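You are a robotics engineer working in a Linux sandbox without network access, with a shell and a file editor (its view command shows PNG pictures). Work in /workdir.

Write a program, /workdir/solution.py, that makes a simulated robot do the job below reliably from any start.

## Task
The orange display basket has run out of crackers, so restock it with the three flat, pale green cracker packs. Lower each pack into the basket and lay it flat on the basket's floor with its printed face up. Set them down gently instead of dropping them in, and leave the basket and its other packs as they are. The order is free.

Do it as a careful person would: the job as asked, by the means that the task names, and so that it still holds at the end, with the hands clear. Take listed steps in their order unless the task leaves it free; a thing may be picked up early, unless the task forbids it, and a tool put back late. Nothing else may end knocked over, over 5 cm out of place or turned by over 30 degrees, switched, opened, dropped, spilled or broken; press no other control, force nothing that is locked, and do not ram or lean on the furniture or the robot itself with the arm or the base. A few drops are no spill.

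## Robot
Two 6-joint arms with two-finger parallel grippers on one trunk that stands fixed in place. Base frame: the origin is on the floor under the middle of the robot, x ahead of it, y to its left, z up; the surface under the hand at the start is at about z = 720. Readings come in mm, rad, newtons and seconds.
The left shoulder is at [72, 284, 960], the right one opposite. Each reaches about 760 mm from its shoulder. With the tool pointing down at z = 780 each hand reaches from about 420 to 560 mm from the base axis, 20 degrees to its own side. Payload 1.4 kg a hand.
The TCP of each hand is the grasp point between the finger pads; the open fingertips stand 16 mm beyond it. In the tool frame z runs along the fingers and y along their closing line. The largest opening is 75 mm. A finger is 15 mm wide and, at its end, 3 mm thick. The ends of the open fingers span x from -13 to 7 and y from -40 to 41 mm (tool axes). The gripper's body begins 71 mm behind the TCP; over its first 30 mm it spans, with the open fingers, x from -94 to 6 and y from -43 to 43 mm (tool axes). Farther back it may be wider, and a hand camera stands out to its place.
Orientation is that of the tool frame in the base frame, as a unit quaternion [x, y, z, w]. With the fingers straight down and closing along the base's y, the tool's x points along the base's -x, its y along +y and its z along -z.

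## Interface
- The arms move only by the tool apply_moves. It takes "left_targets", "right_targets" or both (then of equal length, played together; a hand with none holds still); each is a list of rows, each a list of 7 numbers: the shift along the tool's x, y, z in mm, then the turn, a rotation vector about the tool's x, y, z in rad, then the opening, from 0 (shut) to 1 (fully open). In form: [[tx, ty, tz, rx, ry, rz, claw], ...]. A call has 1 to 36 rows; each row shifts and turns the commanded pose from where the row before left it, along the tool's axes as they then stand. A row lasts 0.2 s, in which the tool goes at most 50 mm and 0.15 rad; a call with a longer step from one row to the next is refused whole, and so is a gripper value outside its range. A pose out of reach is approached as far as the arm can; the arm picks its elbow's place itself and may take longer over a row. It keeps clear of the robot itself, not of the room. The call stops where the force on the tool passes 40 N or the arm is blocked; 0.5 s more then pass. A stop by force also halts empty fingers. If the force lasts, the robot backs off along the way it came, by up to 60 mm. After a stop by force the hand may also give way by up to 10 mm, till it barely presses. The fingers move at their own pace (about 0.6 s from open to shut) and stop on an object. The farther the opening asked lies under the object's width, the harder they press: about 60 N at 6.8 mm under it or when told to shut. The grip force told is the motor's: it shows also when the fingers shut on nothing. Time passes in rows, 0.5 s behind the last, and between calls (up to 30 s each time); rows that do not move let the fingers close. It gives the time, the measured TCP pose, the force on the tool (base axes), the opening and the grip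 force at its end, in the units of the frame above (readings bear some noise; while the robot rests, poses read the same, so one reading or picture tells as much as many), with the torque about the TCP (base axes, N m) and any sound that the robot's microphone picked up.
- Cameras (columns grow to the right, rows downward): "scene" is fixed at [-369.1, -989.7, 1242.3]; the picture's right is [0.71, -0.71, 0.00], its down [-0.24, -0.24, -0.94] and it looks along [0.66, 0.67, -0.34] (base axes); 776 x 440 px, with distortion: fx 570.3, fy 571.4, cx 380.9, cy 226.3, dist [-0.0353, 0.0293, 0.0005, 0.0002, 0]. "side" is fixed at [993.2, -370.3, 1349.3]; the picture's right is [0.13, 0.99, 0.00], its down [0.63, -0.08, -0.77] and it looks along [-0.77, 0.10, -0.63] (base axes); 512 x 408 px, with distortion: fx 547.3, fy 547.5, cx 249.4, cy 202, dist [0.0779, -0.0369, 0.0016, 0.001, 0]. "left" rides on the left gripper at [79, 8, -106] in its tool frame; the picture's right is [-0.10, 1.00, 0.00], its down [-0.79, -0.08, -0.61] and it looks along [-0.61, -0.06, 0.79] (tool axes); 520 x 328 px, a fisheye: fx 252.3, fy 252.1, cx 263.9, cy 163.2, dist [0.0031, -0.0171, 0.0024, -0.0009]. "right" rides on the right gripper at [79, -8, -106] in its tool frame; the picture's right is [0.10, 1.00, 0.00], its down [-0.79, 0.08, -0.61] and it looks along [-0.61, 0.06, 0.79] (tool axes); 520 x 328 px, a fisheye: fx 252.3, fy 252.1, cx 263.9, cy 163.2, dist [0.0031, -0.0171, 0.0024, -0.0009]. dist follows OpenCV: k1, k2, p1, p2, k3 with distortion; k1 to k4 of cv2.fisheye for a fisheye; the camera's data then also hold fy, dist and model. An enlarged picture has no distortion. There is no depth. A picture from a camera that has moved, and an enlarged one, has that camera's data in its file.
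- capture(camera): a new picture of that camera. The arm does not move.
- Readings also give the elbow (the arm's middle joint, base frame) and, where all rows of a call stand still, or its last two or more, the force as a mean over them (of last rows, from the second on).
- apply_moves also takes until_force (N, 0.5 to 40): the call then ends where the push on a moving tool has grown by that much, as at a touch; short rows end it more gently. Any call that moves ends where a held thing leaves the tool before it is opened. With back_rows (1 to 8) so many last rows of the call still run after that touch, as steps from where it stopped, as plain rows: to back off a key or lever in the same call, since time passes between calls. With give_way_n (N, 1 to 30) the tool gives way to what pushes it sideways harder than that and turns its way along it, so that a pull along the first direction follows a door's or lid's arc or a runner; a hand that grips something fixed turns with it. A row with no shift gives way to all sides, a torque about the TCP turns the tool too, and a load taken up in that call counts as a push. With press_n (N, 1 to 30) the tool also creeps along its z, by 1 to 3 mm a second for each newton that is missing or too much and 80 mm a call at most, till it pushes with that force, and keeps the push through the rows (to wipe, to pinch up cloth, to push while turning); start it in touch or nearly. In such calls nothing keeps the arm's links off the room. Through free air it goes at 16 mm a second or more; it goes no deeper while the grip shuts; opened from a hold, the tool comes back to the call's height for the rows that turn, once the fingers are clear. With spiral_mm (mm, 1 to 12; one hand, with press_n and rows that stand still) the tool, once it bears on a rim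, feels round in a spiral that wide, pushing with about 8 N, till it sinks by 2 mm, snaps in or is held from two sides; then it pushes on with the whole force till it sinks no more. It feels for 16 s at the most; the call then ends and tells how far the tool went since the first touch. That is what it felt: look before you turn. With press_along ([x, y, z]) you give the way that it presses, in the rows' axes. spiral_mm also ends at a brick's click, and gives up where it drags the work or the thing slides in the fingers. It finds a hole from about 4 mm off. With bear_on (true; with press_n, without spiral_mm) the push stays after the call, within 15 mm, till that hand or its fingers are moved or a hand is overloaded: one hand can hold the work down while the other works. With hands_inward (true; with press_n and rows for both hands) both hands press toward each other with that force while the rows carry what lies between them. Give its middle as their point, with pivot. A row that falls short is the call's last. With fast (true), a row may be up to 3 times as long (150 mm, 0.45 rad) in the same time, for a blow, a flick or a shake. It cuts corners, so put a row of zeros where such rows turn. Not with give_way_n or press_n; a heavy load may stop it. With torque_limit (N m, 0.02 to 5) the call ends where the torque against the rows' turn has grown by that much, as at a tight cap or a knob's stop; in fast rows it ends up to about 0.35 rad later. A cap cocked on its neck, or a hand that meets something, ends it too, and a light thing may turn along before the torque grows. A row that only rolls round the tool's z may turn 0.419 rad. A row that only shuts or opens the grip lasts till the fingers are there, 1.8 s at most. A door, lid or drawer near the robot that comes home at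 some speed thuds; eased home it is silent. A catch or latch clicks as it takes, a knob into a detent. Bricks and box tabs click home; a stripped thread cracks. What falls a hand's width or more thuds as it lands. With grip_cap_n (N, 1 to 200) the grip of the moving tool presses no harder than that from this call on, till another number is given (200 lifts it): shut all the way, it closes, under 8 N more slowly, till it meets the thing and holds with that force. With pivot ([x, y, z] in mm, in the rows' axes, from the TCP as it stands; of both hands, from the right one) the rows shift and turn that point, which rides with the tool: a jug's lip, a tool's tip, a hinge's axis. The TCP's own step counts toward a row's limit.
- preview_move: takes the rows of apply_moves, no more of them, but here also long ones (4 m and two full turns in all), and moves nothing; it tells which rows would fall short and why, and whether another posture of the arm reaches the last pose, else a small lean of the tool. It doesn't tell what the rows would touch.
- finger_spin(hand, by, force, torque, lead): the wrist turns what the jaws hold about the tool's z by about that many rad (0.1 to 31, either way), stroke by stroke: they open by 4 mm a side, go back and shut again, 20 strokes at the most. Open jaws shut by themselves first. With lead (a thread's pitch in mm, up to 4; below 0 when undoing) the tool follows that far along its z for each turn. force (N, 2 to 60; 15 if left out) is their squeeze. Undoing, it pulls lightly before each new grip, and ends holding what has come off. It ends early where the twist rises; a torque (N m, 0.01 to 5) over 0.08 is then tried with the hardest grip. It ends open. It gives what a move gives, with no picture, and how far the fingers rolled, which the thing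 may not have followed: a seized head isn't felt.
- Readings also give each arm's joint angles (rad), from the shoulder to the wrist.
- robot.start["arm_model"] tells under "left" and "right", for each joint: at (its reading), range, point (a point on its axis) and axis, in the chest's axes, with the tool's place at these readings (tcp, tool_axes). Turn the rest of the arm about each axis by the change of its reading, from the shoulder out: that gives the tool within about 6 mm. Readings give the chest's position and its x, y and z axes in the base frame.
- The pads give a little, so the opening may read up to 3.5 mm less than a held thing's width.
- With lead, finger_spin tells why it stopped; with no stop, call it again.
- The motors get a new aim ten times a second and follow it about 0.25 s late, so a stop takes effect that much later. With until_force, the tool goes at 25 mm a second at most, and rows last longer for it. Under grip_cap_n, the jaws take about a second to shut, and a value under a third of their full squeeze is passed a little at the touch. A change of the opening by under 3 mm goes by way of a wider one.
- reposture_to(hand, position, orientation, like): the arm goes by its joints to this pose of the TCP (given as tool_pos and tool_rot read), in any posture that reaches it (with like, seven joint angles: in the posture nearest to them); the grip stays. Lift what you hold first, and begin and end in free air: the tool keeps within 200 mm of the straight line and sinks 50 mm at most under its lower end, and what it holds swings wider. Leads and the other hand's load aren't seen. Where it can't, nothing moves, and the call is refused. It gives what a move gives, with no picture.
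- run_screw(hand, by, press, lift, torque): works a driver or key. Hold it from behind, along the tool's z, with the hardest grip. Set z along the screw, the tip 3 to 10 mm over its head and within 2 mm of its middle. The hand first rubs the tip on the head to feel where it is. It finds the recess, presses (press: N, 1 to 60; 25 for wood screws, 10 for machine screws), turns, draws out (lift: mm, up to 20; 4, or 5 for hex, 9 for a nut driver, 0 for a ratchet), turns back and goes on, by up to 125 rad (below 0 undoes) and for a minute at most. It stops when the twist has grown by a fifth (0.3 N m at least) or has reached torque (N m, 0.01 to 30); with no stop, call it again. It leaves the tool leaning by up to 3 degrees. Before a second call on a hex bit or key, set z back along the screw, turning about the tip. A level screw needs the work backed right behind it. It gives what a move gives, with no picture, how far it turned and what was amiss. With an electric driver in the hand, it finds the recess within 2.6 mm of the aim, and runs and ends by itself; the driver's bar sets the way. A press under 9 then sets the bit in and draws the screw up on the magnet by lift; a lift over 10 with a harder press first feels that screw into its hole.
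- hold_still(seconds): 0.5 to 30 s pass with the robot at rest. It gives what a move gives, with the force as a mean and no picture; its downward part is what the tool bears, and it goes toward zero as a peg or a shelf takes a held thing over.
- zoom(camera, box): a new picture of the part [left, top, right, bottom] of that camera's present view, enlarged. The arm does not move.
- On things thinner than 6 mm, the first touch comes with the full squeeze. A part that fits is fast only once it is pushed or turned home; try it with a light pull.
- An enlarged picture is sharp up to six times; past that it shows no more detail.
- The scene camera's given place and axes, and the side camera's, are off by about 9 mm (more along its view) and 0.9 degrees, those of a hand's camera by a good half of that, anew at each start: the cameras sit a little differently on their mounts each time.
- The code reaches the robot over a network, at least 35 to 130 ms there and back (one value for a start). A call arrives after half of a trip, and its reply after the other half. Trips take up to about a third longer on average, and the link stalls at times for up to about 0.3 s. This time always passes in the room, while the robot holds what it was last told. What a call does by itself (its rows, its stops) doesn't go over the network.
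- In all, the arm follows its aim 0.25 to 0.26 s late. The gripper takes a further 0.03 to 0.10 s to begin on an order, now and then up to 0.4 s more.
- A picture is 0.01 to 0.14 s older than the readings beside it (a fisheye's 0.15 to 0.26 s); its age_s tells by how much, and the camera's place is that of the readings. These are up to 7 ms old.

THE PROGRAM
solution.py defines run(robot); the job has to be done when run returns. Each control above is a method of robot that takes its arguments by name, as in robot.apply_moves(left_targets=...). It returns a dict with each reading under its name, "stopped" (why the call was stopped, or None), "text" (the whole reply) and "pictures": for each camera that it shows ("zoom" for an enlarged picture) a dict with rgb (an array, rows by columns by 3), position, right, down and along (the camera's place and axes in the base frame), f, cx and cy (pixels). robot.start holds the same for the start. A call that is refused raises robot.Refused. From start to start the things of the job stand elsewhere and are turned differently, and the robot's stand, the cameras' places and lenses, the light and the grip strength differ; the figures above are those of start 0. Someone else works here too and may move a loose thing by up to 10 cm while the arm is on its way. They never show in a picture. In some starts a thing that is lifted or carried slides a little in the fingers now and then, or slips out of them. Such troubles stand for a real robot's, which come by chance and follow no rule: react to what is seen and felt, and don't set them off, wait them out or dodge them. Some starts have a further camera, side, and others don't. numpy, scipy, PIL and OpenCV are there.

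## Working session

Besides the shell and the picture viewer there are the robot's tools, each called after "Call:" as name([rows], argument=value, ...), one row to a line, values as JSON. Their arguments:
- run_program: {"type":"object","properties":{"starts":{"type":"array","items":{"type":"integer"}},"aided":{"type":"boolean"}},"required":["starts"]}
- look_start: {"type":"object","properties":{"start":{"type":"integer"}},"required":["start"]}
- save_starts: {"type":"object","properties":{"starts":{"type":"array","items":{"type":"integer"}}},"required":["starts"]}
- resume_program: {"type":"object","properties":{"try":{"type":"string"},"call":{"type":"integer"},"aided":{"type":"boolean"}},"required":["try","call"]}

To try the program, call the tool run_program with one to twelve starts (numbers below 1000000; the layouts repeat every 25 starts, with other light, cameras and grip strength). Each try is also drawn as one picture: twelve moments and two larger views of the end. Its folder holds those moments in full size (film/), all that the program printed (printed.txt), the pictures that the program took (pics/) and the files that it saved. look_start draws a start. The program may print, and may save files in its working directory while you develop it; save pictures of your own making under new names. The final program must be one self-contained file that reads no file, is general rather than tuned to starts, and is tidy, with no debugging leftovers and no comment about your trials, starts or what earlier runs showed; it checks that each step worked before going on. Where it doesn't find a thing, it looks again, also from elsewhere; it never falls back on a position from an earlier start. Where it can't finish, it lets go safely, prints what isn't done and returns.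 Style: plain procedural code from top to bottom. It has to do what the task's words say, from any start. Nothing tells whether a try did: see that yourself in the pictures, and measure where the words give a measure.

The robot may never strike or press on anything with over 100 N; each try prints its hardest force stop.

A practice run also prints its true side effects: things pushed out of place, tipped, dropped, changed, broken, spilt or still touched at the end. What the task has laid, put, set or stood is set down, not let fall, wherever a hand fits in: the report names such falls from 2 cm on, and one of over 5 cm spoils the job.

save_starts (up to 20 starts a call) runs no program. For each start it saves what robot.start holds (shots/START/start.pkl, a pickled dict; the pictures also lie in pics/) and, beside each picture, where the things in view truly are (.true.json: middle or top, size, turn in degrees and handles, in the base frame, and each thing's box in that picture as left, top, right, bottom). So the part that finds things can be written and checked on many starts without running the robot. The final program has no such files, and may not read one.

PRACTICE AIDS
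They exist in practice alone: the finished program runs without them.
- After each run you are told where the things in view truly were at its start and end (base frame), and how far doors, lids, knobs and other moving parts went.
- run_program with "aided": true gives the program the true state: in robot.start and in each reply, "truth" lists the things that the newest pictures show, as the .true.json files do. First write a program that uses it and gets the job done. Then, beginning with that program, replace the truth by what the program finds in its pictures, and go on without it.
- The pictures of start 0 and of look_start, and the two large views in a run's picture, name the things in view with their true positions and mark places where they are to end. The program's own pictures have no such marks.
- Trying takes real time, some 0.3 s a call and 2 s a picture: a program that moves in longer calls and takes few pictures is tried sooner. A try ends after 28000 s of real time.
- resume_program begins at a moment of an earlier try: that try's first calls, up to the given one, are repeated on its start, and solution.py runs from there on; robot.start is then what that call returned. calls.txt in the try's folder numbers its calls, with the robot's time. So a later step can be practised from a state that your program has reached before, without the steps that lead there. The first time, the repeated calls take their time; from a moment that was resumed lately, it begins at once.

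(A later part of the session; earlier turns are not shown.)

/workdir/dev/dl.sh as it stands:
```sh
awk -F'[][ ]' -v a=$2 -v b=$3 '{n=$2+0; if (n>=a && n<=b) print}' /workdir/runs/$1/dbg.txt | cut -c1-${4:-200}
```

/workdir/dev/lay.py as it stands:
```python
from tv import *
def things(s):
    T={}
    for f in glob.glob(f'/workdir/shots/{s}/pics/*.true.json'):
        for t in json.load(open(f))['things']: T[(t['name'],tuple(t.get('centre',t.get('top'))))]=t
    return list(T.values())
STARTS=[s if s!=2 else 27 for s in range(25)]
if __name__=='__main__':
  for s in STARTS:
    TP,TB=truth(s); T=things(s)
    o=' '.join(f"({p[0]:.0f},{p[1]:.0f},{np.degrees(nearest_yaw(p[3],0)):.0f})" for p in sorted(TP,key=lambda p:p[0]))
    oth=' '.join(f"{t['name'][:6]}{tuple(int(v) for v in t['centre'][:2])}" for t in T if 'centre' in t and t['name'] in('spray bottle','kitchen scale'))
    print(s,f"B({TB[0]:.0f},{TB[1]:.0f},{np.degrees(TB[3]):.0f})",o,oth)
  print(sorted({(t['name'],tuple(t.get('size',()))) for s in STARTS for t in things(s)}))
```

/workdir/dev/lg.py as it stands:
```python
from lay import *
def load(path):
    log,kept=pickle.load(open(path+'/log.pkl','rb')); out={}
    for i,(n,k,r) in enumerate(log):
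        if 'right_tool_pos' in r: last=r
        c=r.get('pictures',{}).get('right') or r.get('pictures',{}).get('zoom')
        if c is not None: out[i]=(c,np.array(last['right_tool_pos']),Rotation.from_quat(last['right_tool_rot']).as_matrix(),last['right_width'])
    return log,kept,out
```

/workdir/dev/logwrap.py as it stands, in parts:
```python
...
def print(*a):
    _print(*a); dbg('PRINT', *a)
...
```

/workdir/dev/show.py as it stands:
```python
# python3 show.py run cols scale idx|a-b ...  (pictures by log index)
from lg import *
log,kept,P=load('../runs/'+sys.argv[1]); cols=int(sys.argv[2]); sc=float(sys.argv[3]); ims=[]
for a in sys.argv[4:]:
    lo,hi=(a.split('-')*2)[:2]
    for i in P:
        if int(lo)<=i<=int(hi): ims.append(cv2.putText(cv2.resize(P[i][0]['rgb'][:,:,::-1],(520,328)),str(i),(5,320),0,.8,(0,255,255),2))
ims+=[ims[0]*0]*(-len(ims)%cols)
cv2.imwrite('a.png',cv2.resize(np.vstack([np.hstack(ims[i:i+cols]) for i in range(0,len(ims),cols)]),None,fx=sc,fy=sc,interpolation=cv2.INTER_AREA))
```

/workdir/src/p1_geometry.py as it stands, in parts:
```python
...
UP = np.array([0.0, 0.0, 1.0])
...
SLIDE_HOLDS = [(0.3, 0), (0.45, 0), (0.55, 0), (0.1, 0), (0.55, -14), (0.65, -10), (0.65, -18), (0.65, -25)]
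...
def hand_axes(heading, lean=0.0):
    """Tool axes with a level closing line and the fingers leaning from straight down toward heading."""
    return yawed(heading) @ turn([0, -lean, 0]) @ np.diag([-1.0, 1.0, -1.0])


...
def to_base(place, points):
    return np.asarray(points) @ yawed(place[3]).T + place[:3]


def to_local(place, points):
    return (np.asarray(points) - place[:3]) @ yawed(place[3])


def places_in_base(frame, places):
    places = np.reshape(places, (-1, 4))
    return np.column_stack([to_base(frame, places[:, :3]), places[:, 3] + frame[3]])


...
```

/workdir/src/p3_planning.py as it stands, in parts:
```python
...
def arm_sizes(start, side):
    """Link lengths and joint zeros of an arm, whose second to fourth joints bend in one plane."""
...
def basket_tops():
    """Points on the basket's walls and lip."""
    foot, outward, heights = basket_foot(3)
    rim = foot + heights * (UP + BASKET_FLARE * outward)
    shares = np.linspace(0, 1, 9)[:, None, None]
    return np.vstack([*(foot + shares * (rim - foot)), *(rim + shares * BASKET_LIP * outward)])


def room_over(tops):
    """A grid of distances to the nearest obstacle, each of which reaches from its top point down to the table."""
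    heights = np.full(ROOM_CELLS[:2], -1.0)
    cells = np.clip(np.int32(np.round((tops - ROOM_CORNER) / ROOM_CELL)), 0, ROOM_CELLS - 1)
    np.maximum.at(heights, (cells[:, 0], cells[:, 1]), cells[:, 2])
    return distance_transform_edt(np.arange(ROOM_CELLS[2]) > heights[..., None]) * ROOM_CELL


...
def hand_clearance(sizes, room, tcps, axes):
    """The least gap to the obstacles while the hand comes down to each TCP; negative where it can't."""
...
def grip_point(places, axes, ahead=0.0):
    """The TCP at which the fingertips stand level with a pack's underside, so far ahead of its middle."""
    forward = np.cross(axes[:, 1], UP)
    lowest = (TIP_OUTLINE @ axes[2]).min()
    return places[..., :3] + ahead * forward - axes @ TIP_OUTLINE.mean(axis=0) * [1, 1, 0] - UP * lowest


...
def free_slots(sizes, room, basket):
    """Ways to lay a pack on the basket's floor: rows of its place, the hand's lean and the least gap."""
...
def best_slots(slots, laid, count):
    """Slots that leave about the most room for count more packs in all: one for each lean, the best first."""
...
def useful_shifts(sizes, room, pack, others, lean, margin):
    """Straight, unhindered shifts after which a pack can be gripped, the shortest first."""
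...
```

```bash
cd /workdir && sh dev/dl.sh 021_start15 205 230 260; echo; sh dev/dl.sh 021_start23 165 205 200; echo; sh dev/dl.sh 021_start123 160 250 200
```

```text
[205 206s]     up [0. 0. 13.9]
[210 217s]   sight [499.8 -87.7 720.3] [187.8] [-2.4 1. ] [69.4 44.8 73.6]
[213 221s]   sight [500.4 -89.7 719.1] [188.1] [-0.8 1.7] [52.3 28.6 74.6]
[216 224s]   sight [499.1 -86.3 718.9] [188.2] [-0.6 0.9] [61.8 36.2 72.2]
[217 224s]   inside [[108. 39.9 -1.3] 1.57 1.0 0.88 [114.7 -75.4 2.1] 1.57 0.67 0.86 [102.1 46.2 -0.1] 1.57 0.99 0.87 [107.8 -70.7 -1.5] 1.56 0.98 0.87 [111.5 -63.6 -2.3] 1.56 1.0 0.87 [105.5 53.3 -1.3] 1.57 0.98 0.88]
[217 224s] basket [499.8 -87.9 720. 3.3] laid [111.3 -69.9 -0.5 1.6 105.2 46.5 -0.9 1.6] strays [] unseen 0
[224 231s]   table [510.8 -310. 715.4] 1.0 [506.9 -310.4 712.3] [-0.2 -0.8] 0.99 0.86
[224 231s] step None None
[226 236s] PRINT Not done: 1 of the packs can't be reached.

[169 178s]   sight [479.8 -104.8 722.3] [2.4] [2. -1.5] [57.3 40.6 75.4]
[172 181s]   sight [475.2 -99.3 719.7] [1.8] [2. -1.5] [46.2 26.2 71.4]
[175 184s]   sight [468. -107.3 724.2] [2.1] [4.8 -2.1] [65.6 36.1 71.8]
[176 184s]   inside [[33.7 52.2 1.4] 1.55 0.8 0.88 [134.1 54.3 1.4] 0.0 0.99 0.89 [38.8 47.6 1.8] 1.55 0.74 0.88 [40.6 42.7 0.3] 1.55 0.85 0.88 [134.2 48.3 3. ] 0.03 0.85 0.89]
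[176 184s] basket [474.4 -103.8 720. 0. ] laid [134.2 51.3 2.2 0. 37.7 47.5 1.1 1.6] strays [] unseen 0
[180 189s]   table [719.8 -410.8 721.7] 1.0 [715.7 -407.5 729.9] [0.1 -1.4] 0.96 0.87
[180 189s] step {'pack': [715.7 -407.5 720. 1.6] 'slide': -0.16254194404648675 0.65 -18 [-195. 0. 0.]} False
[182 194s]     sink [-18.9 2.4 103.2] [-6.7 1.3 -9. ]
[183 195s] PRINT The arm didn't get to its aim: stopped in row 2 right hand: the force on the tool passed its limit at 40 N the readings are from after the stop; the commanded pose is now the measured
[183 195s]     BLOCKED [651.5 -397.6 849. ] [0. 0. 0.]
[189 201s]   table [718.8 -409.2 721.9] 1.0 [715.5 -407.9 730.5] [0. -1.4] 0.96 0.86
[189 201s] step {'pack': [715.5 -407.9 720. 1.6] 'slide': -0.16329828662039272 0.65 -18 [-195. 0. 0.]} False
[191 206s]     sink [-25. 3.7 119.8] [-3.6 -2.4 3.1]
[192 208s]     sink [-7. 1.1 96.1] [1.2 -3.3 9. ]
[193 209s]     sink [-15.1 2.5 33.3] [-6.1 -2.1 -17.9]
[194 210s]     sink [6.4 -1.1 61.8] [0.3 -3.2 13.9]
[195 211s]     sink [-12.5 2.9 -39. ] [-12.2 -0.4 -25.1]
[196 211s]   home 42.0 [739.3 -399.5 723.1] [178.9] [-0.7 1.3] 0.69 [34.9 11.4 0.1]
[201 217s]   table [728.4 -416. 721.4] 1.0 [727.2 -415.8 732.4] [0.6 -1.1] 0.97 0.86
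[201 217s] step None None
[203 222s] PRINT Not done: 1 of the packs can't be reached.

[163 165s]   sight [482.9 -105.7 726.1] [2.5] [2.2 -0.7] [58.6 36.1 68.1]
[166 168s]   sight [473.8 -100.6 719.7] [2.2] [2.4 -2.6] [47.3 26.4 62.2]
[169 171s]   sight [471.1 -106.7 723.6] [2.2] [4. -2.5] [65.6 37.3 70.9]
[170 171s]   inside [[34.4 46.2 0.7] 1.57 0.89 0.88 [40.8 40.2 0.9] 1.57 0.73 0.89 [132.3 55. 7.2] 0.0 0.66 0.9 [141.9 48.3 -0.2] -0.0 0.99 0.9 [40.7 34.6 0.1] 1.57 0.81 0.89]
[170 171s] basket [476. -104.3 720. 0. ] laid [137.1 51.6 3.5 -0. 38.6 40.3 0.6 1.6] strays [] unseen 0
[174 176s]   table [719.3 -403.4 721.3] 0.99 [714.5 -406.4 729.9] [0.2 -2.2] 0.96 0.86
[174 176s] step {'pack': [714.5 -406.4 720. 1.6] 'slide': -0.16103293098042382 0.65 -18 [-195. 0. 0.]} False
[176 181s]     sink [-18.1 3.3 120.4] [0.7 0. 2.8]
[177 183s]     sink [-10.6 1.6 91. ] [2. -0.3 6.3]
[178 184s]     sink [-4.7 -0.1 56. ] [1.3 -1. 3.9]
[179 185s]     sink [0. -0.3 31.5] [1.3 -1.2 6.3]
[180 186s]     sink [3.1 -1.1 4.3] [4.5 -2.3 10.6]
[181 186s]   home 42.0 [718.3 -402.9 729.2] [93.7] [-0. -2.6] 0.97 [-0. 4.7 -37.1]
[182 187s]     sink [-5.5 -1.4 -22.3] [-1. -3.7 -11.7]
[183 187s]   home 27.5 [713.1 -400.8 727. ] [92.9] [-0.3 -1.9] 0.79 [-0.3 3.5 -7.4]
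[184 188s]     sink [-1.5 1.6 -9.3] [-2.5 -2.1 -10.4]
[185 188s]   home 18.0 [720. -390.7 732.6] [180.] [-0.9 1.4] 0.73 [7. 9.8 -3.1]
[190 194s]   table [758. -398.2 718.5] 0.73 None
[194 196s]   table [719.9 -407.8 723.6] 0.99 [715.5 -402.8 729.3] [0.2 -2.6] 0.95 0.87
[195 196s]   table [770.2 -412.6 720.6] 0.7 None
[195 196s] step {'pack': [715.5 -402.8 720. 1.6] 'slide': -0.1553465885215389 0.65 -18 [-195. 0. 0.]} False
[197 201s]     sink [-18.1 2. 121. ] [1. -3.2 2.6]
[198 202s]     sink [-14. 2. 74.1] [-1.2 -3. -8.5]
[199 204s]     sink [1.1 -0.2 73.5] [3.9 -3.8 8.2]
[200 205s]     sink [-8.4 2.5 0. ] [-4.6 -1.2 -20.2]
[201 206s]     sink [8.9 -1.1 29.5] [4.3 -2.3 9.3]
[202 206s]   home 42.0 [739.3 -391.1 750.4] [3.9] [-1. 2.8] 0.81 [12.9 14.9 -41.2]
[207 212s]   table [751.6 -401.4 718.7] 0.7 [714.7 -407.7 728.6] [0.1 -2.4] 0.96 0.87
[207 212s] step {'pack': [714.7 -407.7 720. 1.6] 'slide': -0.1628158934257823 0.65 -18 [-195. 0. 0.]} False
[209 217s]     sink [-20.4 2.7 124.9] [-0.3 -1.1 7.1]
[210 218s]     sink [-11. 1.9 85.8] [0.5 -1.1 6. ]
[211 220s]     sink [-4.9 1. 54.1] [-0.5 -0.7 2.1]
[212 221s]     sink [0.2 -0.3 31.7] [-0.3 -1. 4.9]
[213 222s]     sink [3.2 -0.3 1.7] [2.8 -1.3 6.6]
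[214 222s]   home 42.0 [719.4 -402.8 729.3] [93.8] [-0. -2.7] 0.98 [0.7 5.4 -34.5]
[215 223s]     sink [-5.3 -0.9 -23.9] [-2.5 -2.2 -17.3]
[216 223s]   home 27.5 [713.4 -400.9 724.9] [93.1] [-0.1 -1.7] 0.8 [-1.2 2.6 -7.9]
[217 224s]     sink [-0.1 -0.2 -1.1] [-2.6 -2.4 -8.3]
[218 224s]   home 18.0 [717.8 -401.2 729.6] [93.1] [-0.4 -2.6] 0.81 [4.4 0.7 -12.2]
[220 226s]     td [-1.6 -0.3 9.3] [-2.3 -2.6 -7.7]
[221 227s]     td [0.7 -1.3 11.6] [-1.3 -4. -1.9]
[222 228s]     td [2.9 0.2 12. ] [1.1 -2.9 2. ]
[223 229s]     td [4.3 0.5 12. ] [2.5 -2.8 5.5]
[224 230s]     td [4.8 0.5 11.1] [3. -2.9 8.1]
[225 230s]     td [2.1 0.5 2.5] [0.4 -2.5 3. ]
[226 231s]     td [5.8 0.4 2.5] [5.6 -3.1 6.5]
[227 232s]     td [7.2 0.4 2.4] [7. -3.3 9.9]
[228 233s]     td [7.3 0.4 1.8] [7.1 -3.3 12.8]
[229 237s]     slide [-184. 0.4 1.5] [18.8 -2.1 12.5]
[230 238s]     up [-15. -0.5 0.4]
[231 239s]     up [-3.5 -0.3 9.5]
[232 240s]     up [-3.9 1. 11.5]
[238 246s]   table [516.2 -402.2 720.8] 0.95 [515. -405.4 719.6] [0.9 -3.2] 0.97 0.92
[238 246s] step {'pack': [515. -405.4 720. 1.7] 'slot': [551.8 -165. 726. 0. 0.2 29.8]} [73.3 -63.8 6. ]
[240 251s]     sink [-16.3 3.4 63. ] [-0.1 -2.3 2.3]
[241 253s]     sink [-1.9 0.7 27.7] [-2. -1.6 2.2]
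[242 254s]     sink [3.1 -0.6 3.4] [1.1 -2.2 5.6]
[243 254s]   home 110.0 [511.9 -398.9 719.6] [94.1] [2.7 -3.2] 1.0 [7.5 5.6 -113.8]
[244 255s]     sink [-1.7 2.9 15.9] [-0.5 0.7 -7.1]
[245 256s]     sink [4.4 -0.5 13.1] [3.9 0.3 6.1]
[246 256s]   home 56.48 [511.5 -400.6 720.4] [93.9] [2.5 -3.5] 1.0 [-0.9 4.9 -68.8]
[247 257s]     sink [-0.2 -0.6 18.8] [3.7 -0.3 5. ]
[248 258s]     sink [-1. -1.2 -0.8] [2.8 -1.4 4.2]
[249 258s]   home 29.0 [511.5 -399.2 720. ] [94.1] [2.7 -3. ] 1.0 [2.5 -1.2 -28.7]
[250 259s]     td [-0.6 3.4 22.5] [-0.2 -1.5 1.5]
```

```bash
cd /workdir/dev && cat t2.py; python3 t2.py 021_start23 181-196; python3 t2.py 021_start123 175-229
```

```text
import sys,pickle,numpy as np
from lay import *
np.set_printoptions(precision=1, suppress=True, linewidth=220)
def ik(sizes,tcp,axes):
    tcps=tcp[None]
    upper, fore, _ = sizes["lengths"]
    out, slope, normal, span = arm_plane(sizes, tcps, axes)
    length = np.linalg.norm(span, axis=1)
    bend = np.arccos(np.clip((length ** 2 - upper ** 2 - fore ** 2) / (2 * upper * fore), -1, 1))
    lift = np.arcsin(span[:, 2] / length) + np.arctan2(fore * np.sin(bend), upper + fore * np.cos(bend))
    bends = sizes["zeros"] + np.column_stack([-lift, bend, lift - bend - slope[:, 0]])
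    return np.column_stack([np.arctan2(out[:, 1], out[:, 0]), bends, np.arccos(np.cross(UP, out) @ axes[:, 2]),
                              np.arctan2(normal @ axes[:, 1], -normal @ axes[:, 0])])[0]
def track(run):
    log,kept=pickle.load(open(f'../runs/{run}/log.pkl','rb'))
    s=log[0][2]; sizes=arm_sizes(s,'right')
    aim=np.array(s['right_tool_pos']); A=Rotation.from_quat(s['right_tool_rot']).as_matrix(); out={}
    for i,(n,k,r) in enumerate(log):
        if n=='reposture_to' and k['hand']=='right':
            aim=np.array(k['position']); A=Rotation.from_quat(k['orientation']).as_matrix()
        rows=k.get('right_targets',[])
        for row in rows:
            aim=aim+A@row[:3]; A=A@turn(row[3:6])
        if 'right_tool_pos' in r:
            q=np.array(r['right_joint angles'])[[0,1,3,4,5,6]]
            out[i]=dict(n=n,rows=np.array(rows),aim=aim,A=A,tcp=np.array(r['right_tool_pos']),q=q,qa=ik(sizes,aim,A),t=r['time'],F=np.array(r['right_force']),stopped=r.get('stopped'))
    return sizes,out
if __name__=='__main__':
    sizes,T=track(sys.argv[1]); print(sizes, np.degrees(sizes['zeros']))
    for rng in sys.argv[2:]:
        a,b=map(int,rng.split('-'))
        for i in range(a,b+1):
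            if i in T:
                d=T[i]; print(i,len(d['rows']),d['aim'],d['tcp']-d['aim'],np.degrees(d['qa']),np.degrees(d['q']-d['qa']),d['F'])
        print()
{'base': array([  59.9, -299.9,  960. ]), 'offset': np.float64(19.995879999999996), 'lengths': array([264. , 252.3,  74. ]), 'wrist': array([ -44. ,    0. , -166.3]), 'range': array([[-2.6,  3. ],
       [-1.5,  2.1],
       [ 0. ,  3.1],
       [-1.5,  1.4],
       [ 0. ,  3.1],
       [-2.1,  2.1]]), 'zeros': array([ 1.6,  0.2, -0.2])} [ 90.   13.8 -13.8]
181 15 [ 655.3 -397.5  935. ] [-3.6  1.4 -8.5] [-9.3 59.7 30.4 52.7 90.   0. ] [ 0.   0.8 -0.4  1.3 -0.1 -0.2] [-6.7 -0.5 -2.3]
182 3 [ 674.7 -401.6  900.4] [-6.7  1.3 -9. ] [-9.4 72.2 13.8 56.8 89.9 -0.1] [ 0.  -3.3  7.8 -3.  -0.1 -0.1] [-21.3   3.7  -3.4]
183 3 [ 685.6 -402.7  866.3] [-34.1   5.1 -17.3] [-9.3 76.1 13.8 52.9 90.  -0. ] [-0.1 -5.  11.1  1.8 -0.2 -0.3] [-2.   0.5 -3.6]
184 5 [ 643.  -395.5  947.3] [-20.5   2.6  -1.6] [-9.3 53.8 38.7 50.3 90.   0. ] [-0.1  3.2 -8.2 11.  -0.2 -0.3] [ 9.  -0.9  2. ]
185 0 [ 622.5 -392.9  945.7] [0.7 0.  3.1] [-9.4 56.8 30.9 61.1 89.8 -0.3] [ 0.  -0.1 -0.3  0.1  0.1  0. ] [ 4.4 -1.1  1.7]
186 13 [ 320. -440.  985.] [ 2.7 -0.8 -0.8] [-24.7  13.8  88.   78.3  90.  -24.7] [-0.2  0.9 -0.9  0.4 -0.5  0. ] [ 3.8 -1.8  1.2]
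190 15 [ 655.1 -398.   935. ] [-2.3 -2.1  3.6] [-9.4 59.6 30.6 52.6 90.   0. ] [-0.3 -2.   3.2 -1.7 -0.3 -0.5] [-14.1   2.3  -3.3]
191 3 [ 665.2 -397.1  904.9] [-3.6 -2.4  3.1] [-9.1 62.3 32.4 48.1 90.2  0.2] [-0.3 -0.9  0.9  0.4 -0.4 -0.6] [-8.9  1.5 -1.3]
192 3 [ 678.4 -398.8  875.3] [ 1.2 -3.3  9. ] [-9.1 69.3 25.4 48.1 90.2  0.2] [-0.3 -1.1  0.6 -0.5 -0.4 -0.6] [-13.    2.   -1.3]
193 3 [ 677.6 -398.6  839.4] [ -6.1  -2.1 -17.9] [-9.  67.  38.2 37.6 90.2  0.2] [-0.4  2.5 -2.1  2.2 -0.4 -0.6] [15.8 -2.7 -0.6]
194 2 [ 692.7 -401.1  836.1] [ 0.3 -3.2 13.9] [-9.1 79.6 13.8 49.4 90.2  0.2] [-0.3 -4.2  6.  -3.5 -0.4 -0.4] [-12.6   1.7   2. ]
195 5 [ 686.3 -399.9  774.3] [-12.2  -0.4 -25.1] [-9.  74.7 37.7 30.4 90.2  0.3] [-0.4  1.5  1.3  0.2 -0.6 -0.3] [15.7 -2.6 -3.8]

{'base': array([  59.9, -300.1,  960. ]), 'offset': np.float64(19.99156), 'lengths': array([263.9, 252.3,  74. ]), 'wrist': array([ -44. ,    0. , -166.3]), 'range': array([[-2.6,  3. ],
       [-1.5,  2.1],
       [ 0. ,  3.1],
       [-1.5,  1.4],
       [ 0. ,  3.1],
       [-2.1,  2.1]]), 'zeros': array([ 1.6,  0.2, -0.2])} [ 90.   13.8 -13.8]
175 15 [ 654.  -396.6  935. ] [-1.  -0.1 -0.9] [-9.2 58.7 32.4 51.7 90.   0. ] [-0.1 -0.2  0.4 -0.  -0.2 -0.1] [-5.4 -0.1 -2.6]
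176 3 [ 666.8 -398.4  905.8] [0.7 0.  2.8] [-9.2 63.6 29.5 49.6 90.   0. ] [-0.  -0.5  0.5 -0.4 -0.1 -0.1] [-14.6   3.1  -2.3]
177 3 [ 673.  -399.8  872.9] [ 2.  -0.3  6.3] [-9.2 65.  34.3 43.4 90.  -0. ] [-0.   0.4 -2.   1.2 -0.1 -0.1] [ 2.3 -0.9  1.7]
178 3 [ 679.6 -400.8  840.3] [ 1.3 -1.   3.9] [-9.2 68.3 35.4 39.1 90.  -0. ] [-0.   0.4 -1.6  1.  -0.2 -0.1] [-2.7  0.   0.8]
179 3 [ 684.3 -400.8  813.4] [ 1.3 -1.2  6.3] [-9.1 71.4 35.4 36.  90.   0.1] [-0.1 -0.1 -1.3  1.  -0.1 -0.2] [-3.3 -0.8  1. ]
180 3 [ 684.2 -400.5  781.9] [ 4.5 -2.3 10.6] [-9.1 73.  39.2 30.5 90.1  0.1] [-0.2  0.3 -2.6  1.6 -0.2 -0.2] [-2.5  0.7  1.8]
182 2 [ 684.9 -395.9  772.3] [ -1.   -3.7 -11.7] [-8.8 70.2 48.4 21.5 90.   0.6] [-0.3  2.3 -2.3  1.2 -0.1 -0.1] [17.1 -3.5 -3.6]
184 2 [ 685.2 -392.4  772.3] [ -2.5  -2.1 -10.4] [-8.3 70.9 46.7 23.2 90.6  0.7] [-0.3  1.2 -0.4  0.1 -0.5 -0.1] [-2.5 -0.5 -1.4]
186 9 [ 665.4 -389.5  935. ] [ 2.3 -2.5 -8.3] [-8.3 60.  30.6 50.1 90.6  0.7] [-0.3  1.8 -1.8  0.4 -0.5 -0.1] [-2.1  0.7 -1.6]
187 14 [ 320. -440.  985.] [ 2.6  0.7 -1.8] [-24.7  13.7  88.   78.2  90.  -24.7] [ 0.2  0.7 -0.3 -0.  -0.2  0.4] [ 0.8 -0.3 -0.3]
191 6 [ 430. -440.  970.] [-2.3  0.4 -0.2] [-19.8  30.   68.   73.9  87.1 -19.6] [ 0.1 -0.9  1.4 -0.7  0.4  0.2] [-4.2  2.4 -2.2]
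196 11 [ 654.9 -393.3  935. ] [-0.6 -2.1 -4.7] [-8.9 58.9 31.8 52.  90.   0. ] [-0.2  0.3  0.5 -0.3 -0.2 -0.2] [-0.9  0.1 -0.3]
197 3 [ 667.4 -393.   906.6] [ 1.  -3.2  2.6] [-8.7 63.5 29.5 49.7 90.1  0.2] [-0.3  0.1 -0.4 -0.  -0.4 -0.3] [-13.6   1.1  -1.5]
198 3 [ 673.7 -393.2  870.8] [-1.2 -3.  -8.5] [-8.6 64.7 35.4 42.6 90.2  0.2] [-0.4  1.4 -1.1  0.7 -0.4 -0.4] [11.9 -2.7  1.2]
199 3 [ 683.7 -394.6  853.5] [ 3.9 -3.8  8.2] [-8.6 71.  26.9 44.8 90.2  0.3] [-0.4 -0.  -1.1 -0.1 -0.4 -0.3] [-12.1   1.7   0.8]
200 4 [ 682.7 -394.5  808.4] [ -4.6  -1.2 -20.2] [-8.6 70.2 38.9 33.7 90.2  0.3] [-0.2  2.9 -2.   1.3 -0.3 -0.3] [15.9 -2.9 -2.3]
201 2 [ 691.1 -397.   808.4] [ 4.3 -2.3  9.3] [-8.7 75.9 27.5 39.4 90.1  0.2] [-0.2 -1.3  1.1 -1.4 -0.3 -0.2] [-15.1   2.3  -0.4]
203 9 [ 655.5 -391.5  935. ] [ 2.6 -2.2 -8.5] [-8.7 59.1 31.4 52.2 90.1  0.2] [-0.3  2.2 -2.4  0.7 -0.3 -0.2] [ 8.9 -1.5  2.3]
204 14 [ 320. -440.  985.] [ 2.3  1.8 -3.1] [-24.7  13.7  88.   78.2  90.  -24.7] [ 0.3  0.9 -0.3  0.1 -0.3  0.4] [ 3.6 -1.4  1.6]
208 15 [ 654.3 -397.7  935. ] [ 0.3 -0.6 -1.9] [-9.3 59.  31.8 52.  90.   0. ] [-0.2  1.1 -2.   1.3 -0.3 -0. ] [-11.8   2.2  -3.3]
209 3 [ 665.7 -399.1  906. ] [-0.3 -1.1  7.1] [-9.3 63.  30.8 49.  90.   0. ] [-0.2 -0.2 -1.1  1.  -0.3 -0. ] [-5.2 -0.3  0.2]
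210 3 [ 674.3 -399.9  868. ] [ 0.5 -1.1  6. ] [-9.2 65.6 34.3 42.8 90.1  0.1] [-0.2  0.2 -1.6  1.2 -0.3  0. ] [ 2.8 -1.6  2.3]
211 3 [ 681.4 -401.2  840.2] [-0.5 -0.7  2.1] [-9.2 69.4 33.2 40.2 90.1  0.1] [-0.2  0.3 -1.1  1.1 -0.3  0. ] [-12.6   2.5   0.1]
212 3 [ 686.3 -402.2  815. ] [-0.3 -1.   4.9] [-9.2 72.8 32.2 37.8 90.   0.1] [-0.1  0.1 -1.4  1.3 -0.3  0. ] [-5.   0.6  0.2]
213 3 [ 686.2 -401.9  783.3] [ 2.8 -1.3  6.6] [-9.2 74.1 36.8 31.9 90.1  0.1] [-0.2  0.5 -2.5  1.6 -0.3  0. ] [ 1.9 -0.6  1.4]
215 2 [ 687.7 -396.7  776.3] [ -2.5  -2.2 -17.3] [-8.8 70.8 46.2 23.1 90.   0.7] [-0.3  2.8 -2.5  1.3 -0.3 -0.4] [14.3 -2.  -2.6]
217 2 [ 687.  -394.   776.3] [-2.6 -2.4 -8.3] [-8.5 71.6 44.1 25.3 90.4  0.8] [-0.2  1.1 -0.7  0.6 -0.1 -0.2] [-0.1  0.4 -0.3]
219 2 [ 687.  -394.   776.3] [-1.8 -2.6 -7.1] [-8.5 71.6 44.1 25.3 90.4  0.8] [-0.4  1.2 -1.   0.7 -0.2 -0.2] [ 1.5 -0.5 -0.5]
220 1 [ 689.6 -393.9  772.8] [-2.3 -2.6 -7.7] [-8.4 71.7 45.3 23.1 90.6  0.8] [-0.3  1.3 -1.3  1.  -0.1 -0.2] [ 6.7 -0.6 -1.6]
221 1 [ 690.7 -393.8  769.3] [-1.3 -4.  -1.9] [-8.3 72.5 44.5 23.1 90.6  0.8] [-0.5  0.4 -0.6  0.6 -0.2 -0.2] [ 7.6 -1.4 -1.2]
222 1 [ 690.7 -393.8  765.8] [ 1.1 -2.9  2. ] [-8.3 72.8 44.6 22.6 90.6  0.8] [-0.3  0.2 -0.7  0.3 -0.2 -0.2] [ 6.5 -1.2 -0.1]
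223 1 [ 690.7 -393.8  762.3] [ 2.5 -2.8  5.5] [-8.3 73.2 44.7 22.2 90.6  0.8] [-0.3 -0.2 -0.7  0.3 -0.2 -0.2] [ 6.2 -0.7  1. ]
224 1 [ 690.7 -393.8  758.8] [ 3.  -2.9  8.1] [-8.3 73.5 44.8 21.7 90.6  0.8] [-0.3 -0.4 -0.6  0.3 -0.2 -0.2] [1.1 0.2 2.7]
225 1 [ 690.7 -393.8  755.3] [ 0.4 -2.5  3. ] [-8.3 73.9 44.9 21.3 90.6  0.8] [-0.3  0.  -0.6  0.6 -0.2 -0.2] [-8.7  1.9  1.1]
226 1 [ 689.1 -393.9  751.8] [ 5.6 -3.1  6.5] [-8.4 73.7 46.1 20.3 90.6  0.7] [-0.2  0.4 -1.7  0.4 -0.2 -0.2] [ 4.4 -0.8  0.1]
227 1 [ 689.1 -393.9  748.3] [ 7.  -3.3  9.9] [-8.4 74.1 46.1 19.8 90.6  0.7] [-0.2 -0.  -1.6  0.2 -0.2 -0.2] [ 9.7 -1.4  0.7]
228 1 [ 689.1 -393.9  744.8] [ 7.1 -3.3 12.8] [-8.4 74.5 46.1 19.4 90.6  0.7] [-0.2 -0.4 -1.6  0.4 -0.2 -0.2] [-4.   0.6  2.6]
229 18 [ 486.1 -393.9  744.8] [18.8 -2.1 12.5] [-13.   37.3 123.8 -21.   87.6  -2.8] [ 0.1 -0.2 -1.2 -2.6 -0.1  0.5] [ 3.3 -1.3  1.1]
```

```bash
cd /workdir/dev && cat tp.py tv.py logwrap.py mk.sh ed.py sm.py | head -150; cat > t16.py <<'E'
from tp import *
log,kept=pickle.load(open('../runs/021_start15/log.pkl','rb'))
print(type(kept), [k[:2] if not isinstance(k,str) else k for k in kept][-12:] if isinstance(kept,list) and 0 else '')
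E
python3 t16.py
```

```text
from lay import *
def true_stock():
    return np.vstack([grid(np.arange(-168,-48,4),np.arange(-104,116,4),[61]),grid(np.arange(-160,-40,4),np.arange(-104,-72,4),[61]),grid(np.arange(-94,-1,4),[-116,-112,-108,-105],[74]),grid(np.arange(-190,-98,4),np.arange(-142,-105,4),[74])])
def basket_tops():
    foot,outward,heights=basket_foot(3)
    rim=foot+heights*(UP+BASKET_FLARE*outward)
    return np.vstack([foot+(rim-foot)*s for s in np.linspace(0,1,9)]+[rim+outward*w for w in np.linspace(0,BASKET_LIP,9)])
if __name__=='__main__':
  sizes=arm_sizes(pickle.load(open('../shots/0/start.pkl','rb')),'right')
  for s in STARTS:
    TP,TB=truth(s); t=time.time()
    room=room_over(to_base(TB,np.vstack([basket_tops(),true_stock()]))); t1=time.time()
    slots=free_slots(sizes,room,TB); t2=time.time()
    laid=np.zeros((0,7)); o=''
    for n in (3,2,1):
        sl=next_slot(slots,laid,n)
        if sl is None: o+=' NONE'; break
        laid=np.vstack([laid,sl]); o+=f" | {to_local(TB,sl[:3])[:2].round()} h{(np.degrees(sl[3])+180)%360-180:.0f} l{sl[4]} a{sl[5]:.0f} gap {sl[6]:.0f}"
    g=pack_gaps(laid,laid); 
    print(s,TB[:2],round(np.degrees(TB[3])),o,g[np.triu_indices(len(laid),1)],f"{t1-t:.1f} {t2-t1:.1f} {time.time()-t2:.1f}")
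import pickle,sys,time,json,glob
exec(open('../src/p1_geometry.py').read()+open('../src/p2_vision.py').read()+open('../src/p3_planning.py').read())
np.set_printoptions(precision=1,suppress=True,linewidth=200)
def truth(s):
    T={}
    for f in glob.glob(f'/workdir/shots/{s}/pics/*.true.json'):
        for t in json.load(open(f))['things']: T[(t['name'],tuple(t.get('centre',t.get('top'))))]=t
    return [np.array([*t['centre'][:2],720,np.radians(t['yaw'])]) for t in T.values() if t['name']=='cracker pack'],[np.array([*t['top'][:2],720,np.radians(t['yaw'])]) for t in T.values() if t['name']=='orange display basket'][0]
def pics(path):
    out=[]
    for tag,r,_ in pickle.load(open(path,'rb')):
        if 'right_tool_pos' in r: last=r
        c=r['pictures'].get('right') or (r['pictures'].get('zoom') if tag[:2] in('hz','zr') else None)
        if c is not None: out.append((tag,c,np.array(last['right_tool_pos']),Rotation.from_quat(last['right_tool_rot']).as_matrix(),last['right_width']))
    return out
def drawfit(im,view,fit,edges,col=(0,0,255)):
    eye=to_local(fit['place'],view['position'])
    for u in project(view,(to_base(fit['place'],edges(eye)[0])-view['tcp'])@turn(fit['tilt']).T+view['tcp']): cv2.circle(im,tuple(np.int32(u*16)),12,col,-1,cv2.LINE_AA,4)
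if __name__=='__main__':
  ims=[]
  for s in (0,1,13,9):
    P=pics(f'../runs/005_start{s}/log.pkl'); TP,TB=truth(s)
    gains=table_gains([p for p in P if p[0]=='survey'][1][1]['rgb'])
    sh=[mount_shift_from(*p[1:4]) for p in P if p[0][:2]=='hz']; print('==',s,gains*100,sh)
    sh=np.median([x for x in sh if x is not None],0)
    sights=[]
    for tag,c,p,R,w in P:
        v=make_view(c,p,R,w,gains,sh); t=time.time()
        if tag in('basket',):
            f=find_basket(v); sights.append((v,f))
            print(tag,f and ((f['place']-TB)[:3],round((np.degrees(f['place'][3]-TB[3])+180)%360-180,1),np.degrees(f['tilt'][:2]),round(f['seen'],2),round(f['matched'],2)).__repr__().replace('np.float64','').replace('array',''),round(time.time()-t,1))
        elif tag!='start':
            F=find_packs(v,720); o=''
            for f in F:
                i=np.argmin([np.linalg.norm(f['place'][:2]-q[:2]) for q in TP]); q=TP[i]
                o+=f" | {i} {(f['place']-q)[:3]} {np.degrees(nearest_yaw(f['place'][3],q[3])-q[3]):.1f} {np.degrees(f['tilt'][:2])} {f['seen']:.2f} {f['matched']:.2f}"
            print(tag,o)
            if tag[:2]=='hz':
                im=c['rgb'][:,:,::-1].copy()
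                for f in F: drawfit(im,v,f,pack_edges)
                ims.append(im[100:480,70:450])
    st=find_stock([sights[i] for i in (0,2,3)]); im=np.zeros((380,380,3),np.uint8)
    for x,y,z in st: cv2.circle(im,(int(x)+190,190-int(y)),2,(255,128,255) if z>70 else (0,100,255),-1)
    cv2.line(im,(150,0),(150,380),(255,255,255)); cv2.rectangle(im,(96,296),(188,307),(255,255,255))
    ims.append(im)
  ims+=[ims[0]*0]*(-len(ims)%5)
  cv2.imwrite('a.png',np.vstack([np.hstack(ims[i:i+5]) for i in range(0,len(ims),5)]))
def mv(c,tcp,axes,width,gains,sh,held=()): return make_view(c,dict(tcp=tcp,axes=axes,width=width,gains=gains,mount_shift=sh,held=held))


import pickle, time
np.set_printoptions(precision=1, suppress=True, linewidth=200)
class _Rec:
    def __init__(s, r): s._r = r; s.start = r.start; s.Refused = r.Refused; s.log = [('start', {}, dict(r.start))]; s.t = 0
    def __getattr__(s, n):
        f = getattr(s._r, n)
        def g(**k):
            r = f(**k); s.log.append((n, k, dict(r))); s.t = r.get('time', s.t)
            for l in r['text'].splitlines():
                if any(w in l for w in ('sound', 'heard', 'thud', 'out of reach', 'microphone')): dbg('TEXT', l)
            return r
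        return g
_run = run
_R = []
def dbg(*a):
    import re
    t = ' '.join(str(round(float(x), 2) if isinstance(x, (float, np.floating)) else x) for x in a)
    t = re.sub(r'(?<=\S) +', ' ', re.sub(r'array|np.float64|[(),]', '', t)).replace('[ ', '[')
    open('dbg.txt', 'a').write(f'[{len(_R[0].log) - 1} {_R[0].t:.0f}s] {t}\n')
_print = print
def print(*a):
    _print(*a); dbg('PRINT', *a)
def keep(tag, x):
    _R[0].kept.append((tag, len(_R[0].log) - 1, x))
def run(robot):
    r = _Rec(robot); r.kept = []; _R[:] = [r]
    try:
        _run(r)
    finally:
        pickle.dump((r.log, r.kept), open('log.pkl', 'wb'))
cd /workdir; cat src/p[1-5]*.py dev/logwrap.py > solution.py; python3 -m py_compile solution.py; rm -rf __pycache__
def sub(p,*pairs):
    p='/workdir/src/'+{1:'p1_geometry',2:'p2_vision',3:'p3_planning',4:'p4_motion',5:'p5_job'}[p]+'.py'; s=open(p).read()
    for a,b in zip(pairs[::2],pairs[1::2]):
        assert s.count(a)==1,(p,a,s.count(a)); s=s.replace(a,b)
    open(p,'w').write(s)
# anomalies of runs: python3 dev/sm.py 017
import sys,glob,re,numpy as np
num=lambda t:[float(x) for x in re.findall(r'-?\d+\.\d*',t)]
for f in sorted(sum([glob.glob(f'/workdir/runs/{a}*/dbg.txt') for a in sys.argv[1:]],[])):
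    out=[]; lag=0; low=0
    for l in open(f):
        i=l.split()[0][1:]; t=l.split()[1][:-1]; b=l.split(']',1)[1].strip(); tag=b.split()[0]
        if tag=='step': out.append('| '+('none' if b.startswith('step None') else f"S{num(b.split('slide')[1])[1]}@{num(b)[0]:.0f}" if 'slide' in b else f"G{num(b.split('slot')[1])[4]}/{num(b.split('slot')[1])[5]:.0f}"))
        elif tag=='BLOCKED': out.append(f'BLOCKED{i}{b[b.rindex("["):]}')
        elif tag=='home' and 'None' in b: out.append(f'gone{i}')
        elif tag=='sink':
            v=num(b); lag=max(lag,v[5]); low=min(low,v[2])
        elif tag=='down':
            v=num(b)
            if 'False' in b or 'None' in b or np.any(np.abs(v[:3])>=[7,5,7]): out.append(f'{i}:{b}')
        elif tag=='grip' and abs(num(b)[0]-66.5)>1.5: out.append(f'{i}:{b}')
        elif tag=='hold':
            v=num(b)
            if len(v)<5 or np.any(np.abs(v[1:7])>[7,3.5,5.5,5,7,7]) or v[7]<0.5: out.append(f'{i}:{b}')
        elif tag=='floor':
            v=num(b); out.append(f"f{'' if 'True' in b else 'FALSE'+i}({v[0]:.0f},{v[1]:.0f},{v[2]:.0f})")
        elif tag=='sight' and 'None' in b: out.append(f'nosight{i}')
        elif tag=='table' and 'None' in b: out.append(f'rej{i}')
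        elif tag=='basket' and l.split(']',1)[1].startswith('  '):
            v=num(b)
            if not v or np.hypot(*v[:2])>15: out.append(f'{i}:{b[:30]}')
        elif tag=='basket' and ('strays []' not in b or 'unseen 0' not in b): out.append(f'{i}:{b[b.index("strays"):]}')
        elif tag in('PRINT','TEXT') and 'All three' not in b: out.append(f'{i}:{b[:90]}')
    print(f.split('/')[-2],t,f'lag{lag:.0f} low{low:.0f}',' '.join(out))
<class 'list'> 
```

```bash
cd /workdir && ls runs/021_start15 runs/021_start15/film | head -40
```

```text
runs/021_start15:
calls.txt
dbg.txt
film
film.png
log.pkl
pics
printed.txt
solution.py

runs/021_start15/film:
00_0s.png
01_21s.png
02_40s.png
03_57s.png
04_74s.png
05_91s.png
06_105s.png
07_128s.png
08_151s.png
09_178s.png
10_209s.png
11_236s.png
```

```bash
cd /workdir/dev && cat > t16.py <<'E'
from lay import *
log,kept=pickle.load(open('../runs/021_start15/log.pkl','rb'))
K={k:x for k,i,x in kept}
sizes=arm_sizes(log[0][2],'right'); basket,laid=K['survey']
room=room_over(to_base(basket,np.vstack([basket_tops(),K['stock']])))
slots=best_slots(free_slots(sizes,room,basket),places_in_base(basket,laid),1)
print(np.array(slots)); pack=K['table'][0]['place'].copy(); pack[2]=720; print(pack,to_local(basket,pack[:3]))
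others=np.zeros((0,4))
for sl in slots:
    print(sl[4],useful_shifts(sizes,room,pack,others,sl[4],16)[:4].ravel())
for lean,ahead in SLIDE_HOLDS:
    print(lean,ahead,np.array([hand_clearance(sizes,room,(grip_point(pack,hand_axes(h,lean),ahead)+UP*11)[None],hand_axes(h,lean))[0] for h in (0.7,1.1,1.5,1.7,1.9)]))
E
python3 t16.py; python3 show.py 021_start15 3 1 219-224
```

```text
[[ 483.1 -102.6  726.     4.9    0.1   12.6]
 [ 484.  -108.6  726.     4.9    0.2   12.3]
 [ 478.   -66.4  726.     4.9    0.    11.8]
 [ 493.6 -124.6  726.     6.4    0.3   11.8]]
[ 506.9 -310.4  720.     0.2] [ 24.1 221.3   0. ]
0.1 [  0. -75.   0.  15. -75.   0. -15. -75.   0. -30. -75.   0.]
0.2 [  0. -75.   0.  15. -75.   0. -15. -75.   0.  30. -75.   0.]
0.0 [  0. -75.   0. -15. -75.   0. -30. -75.   0.   0. -90.   0.]
0.3 [  0. -75.   0.  15. -75.   0. -15. -75.   0.  30. -75.   0.]
0.3 0 [-12.1 -13.7 -14.4 -14.4 -99. ]
0.45 0 [ -0.6   0.    0.    0.  -99. ]
0.55 0 [  0.   0.   0.   0. -99.]
0.1 0 [-24.1 -31.5 -34.9 -35.  -35. ]
0.55 -14 [  0.   0.   0.   0. -99.]
0.65 -10 [  0.   0.   0. -99. -99.]
0.65 -18 [  0.    0.    0.6 -99.  -99. ]
0.65 -25 [  0.    0.    7.6 -99.  -99. ]
```

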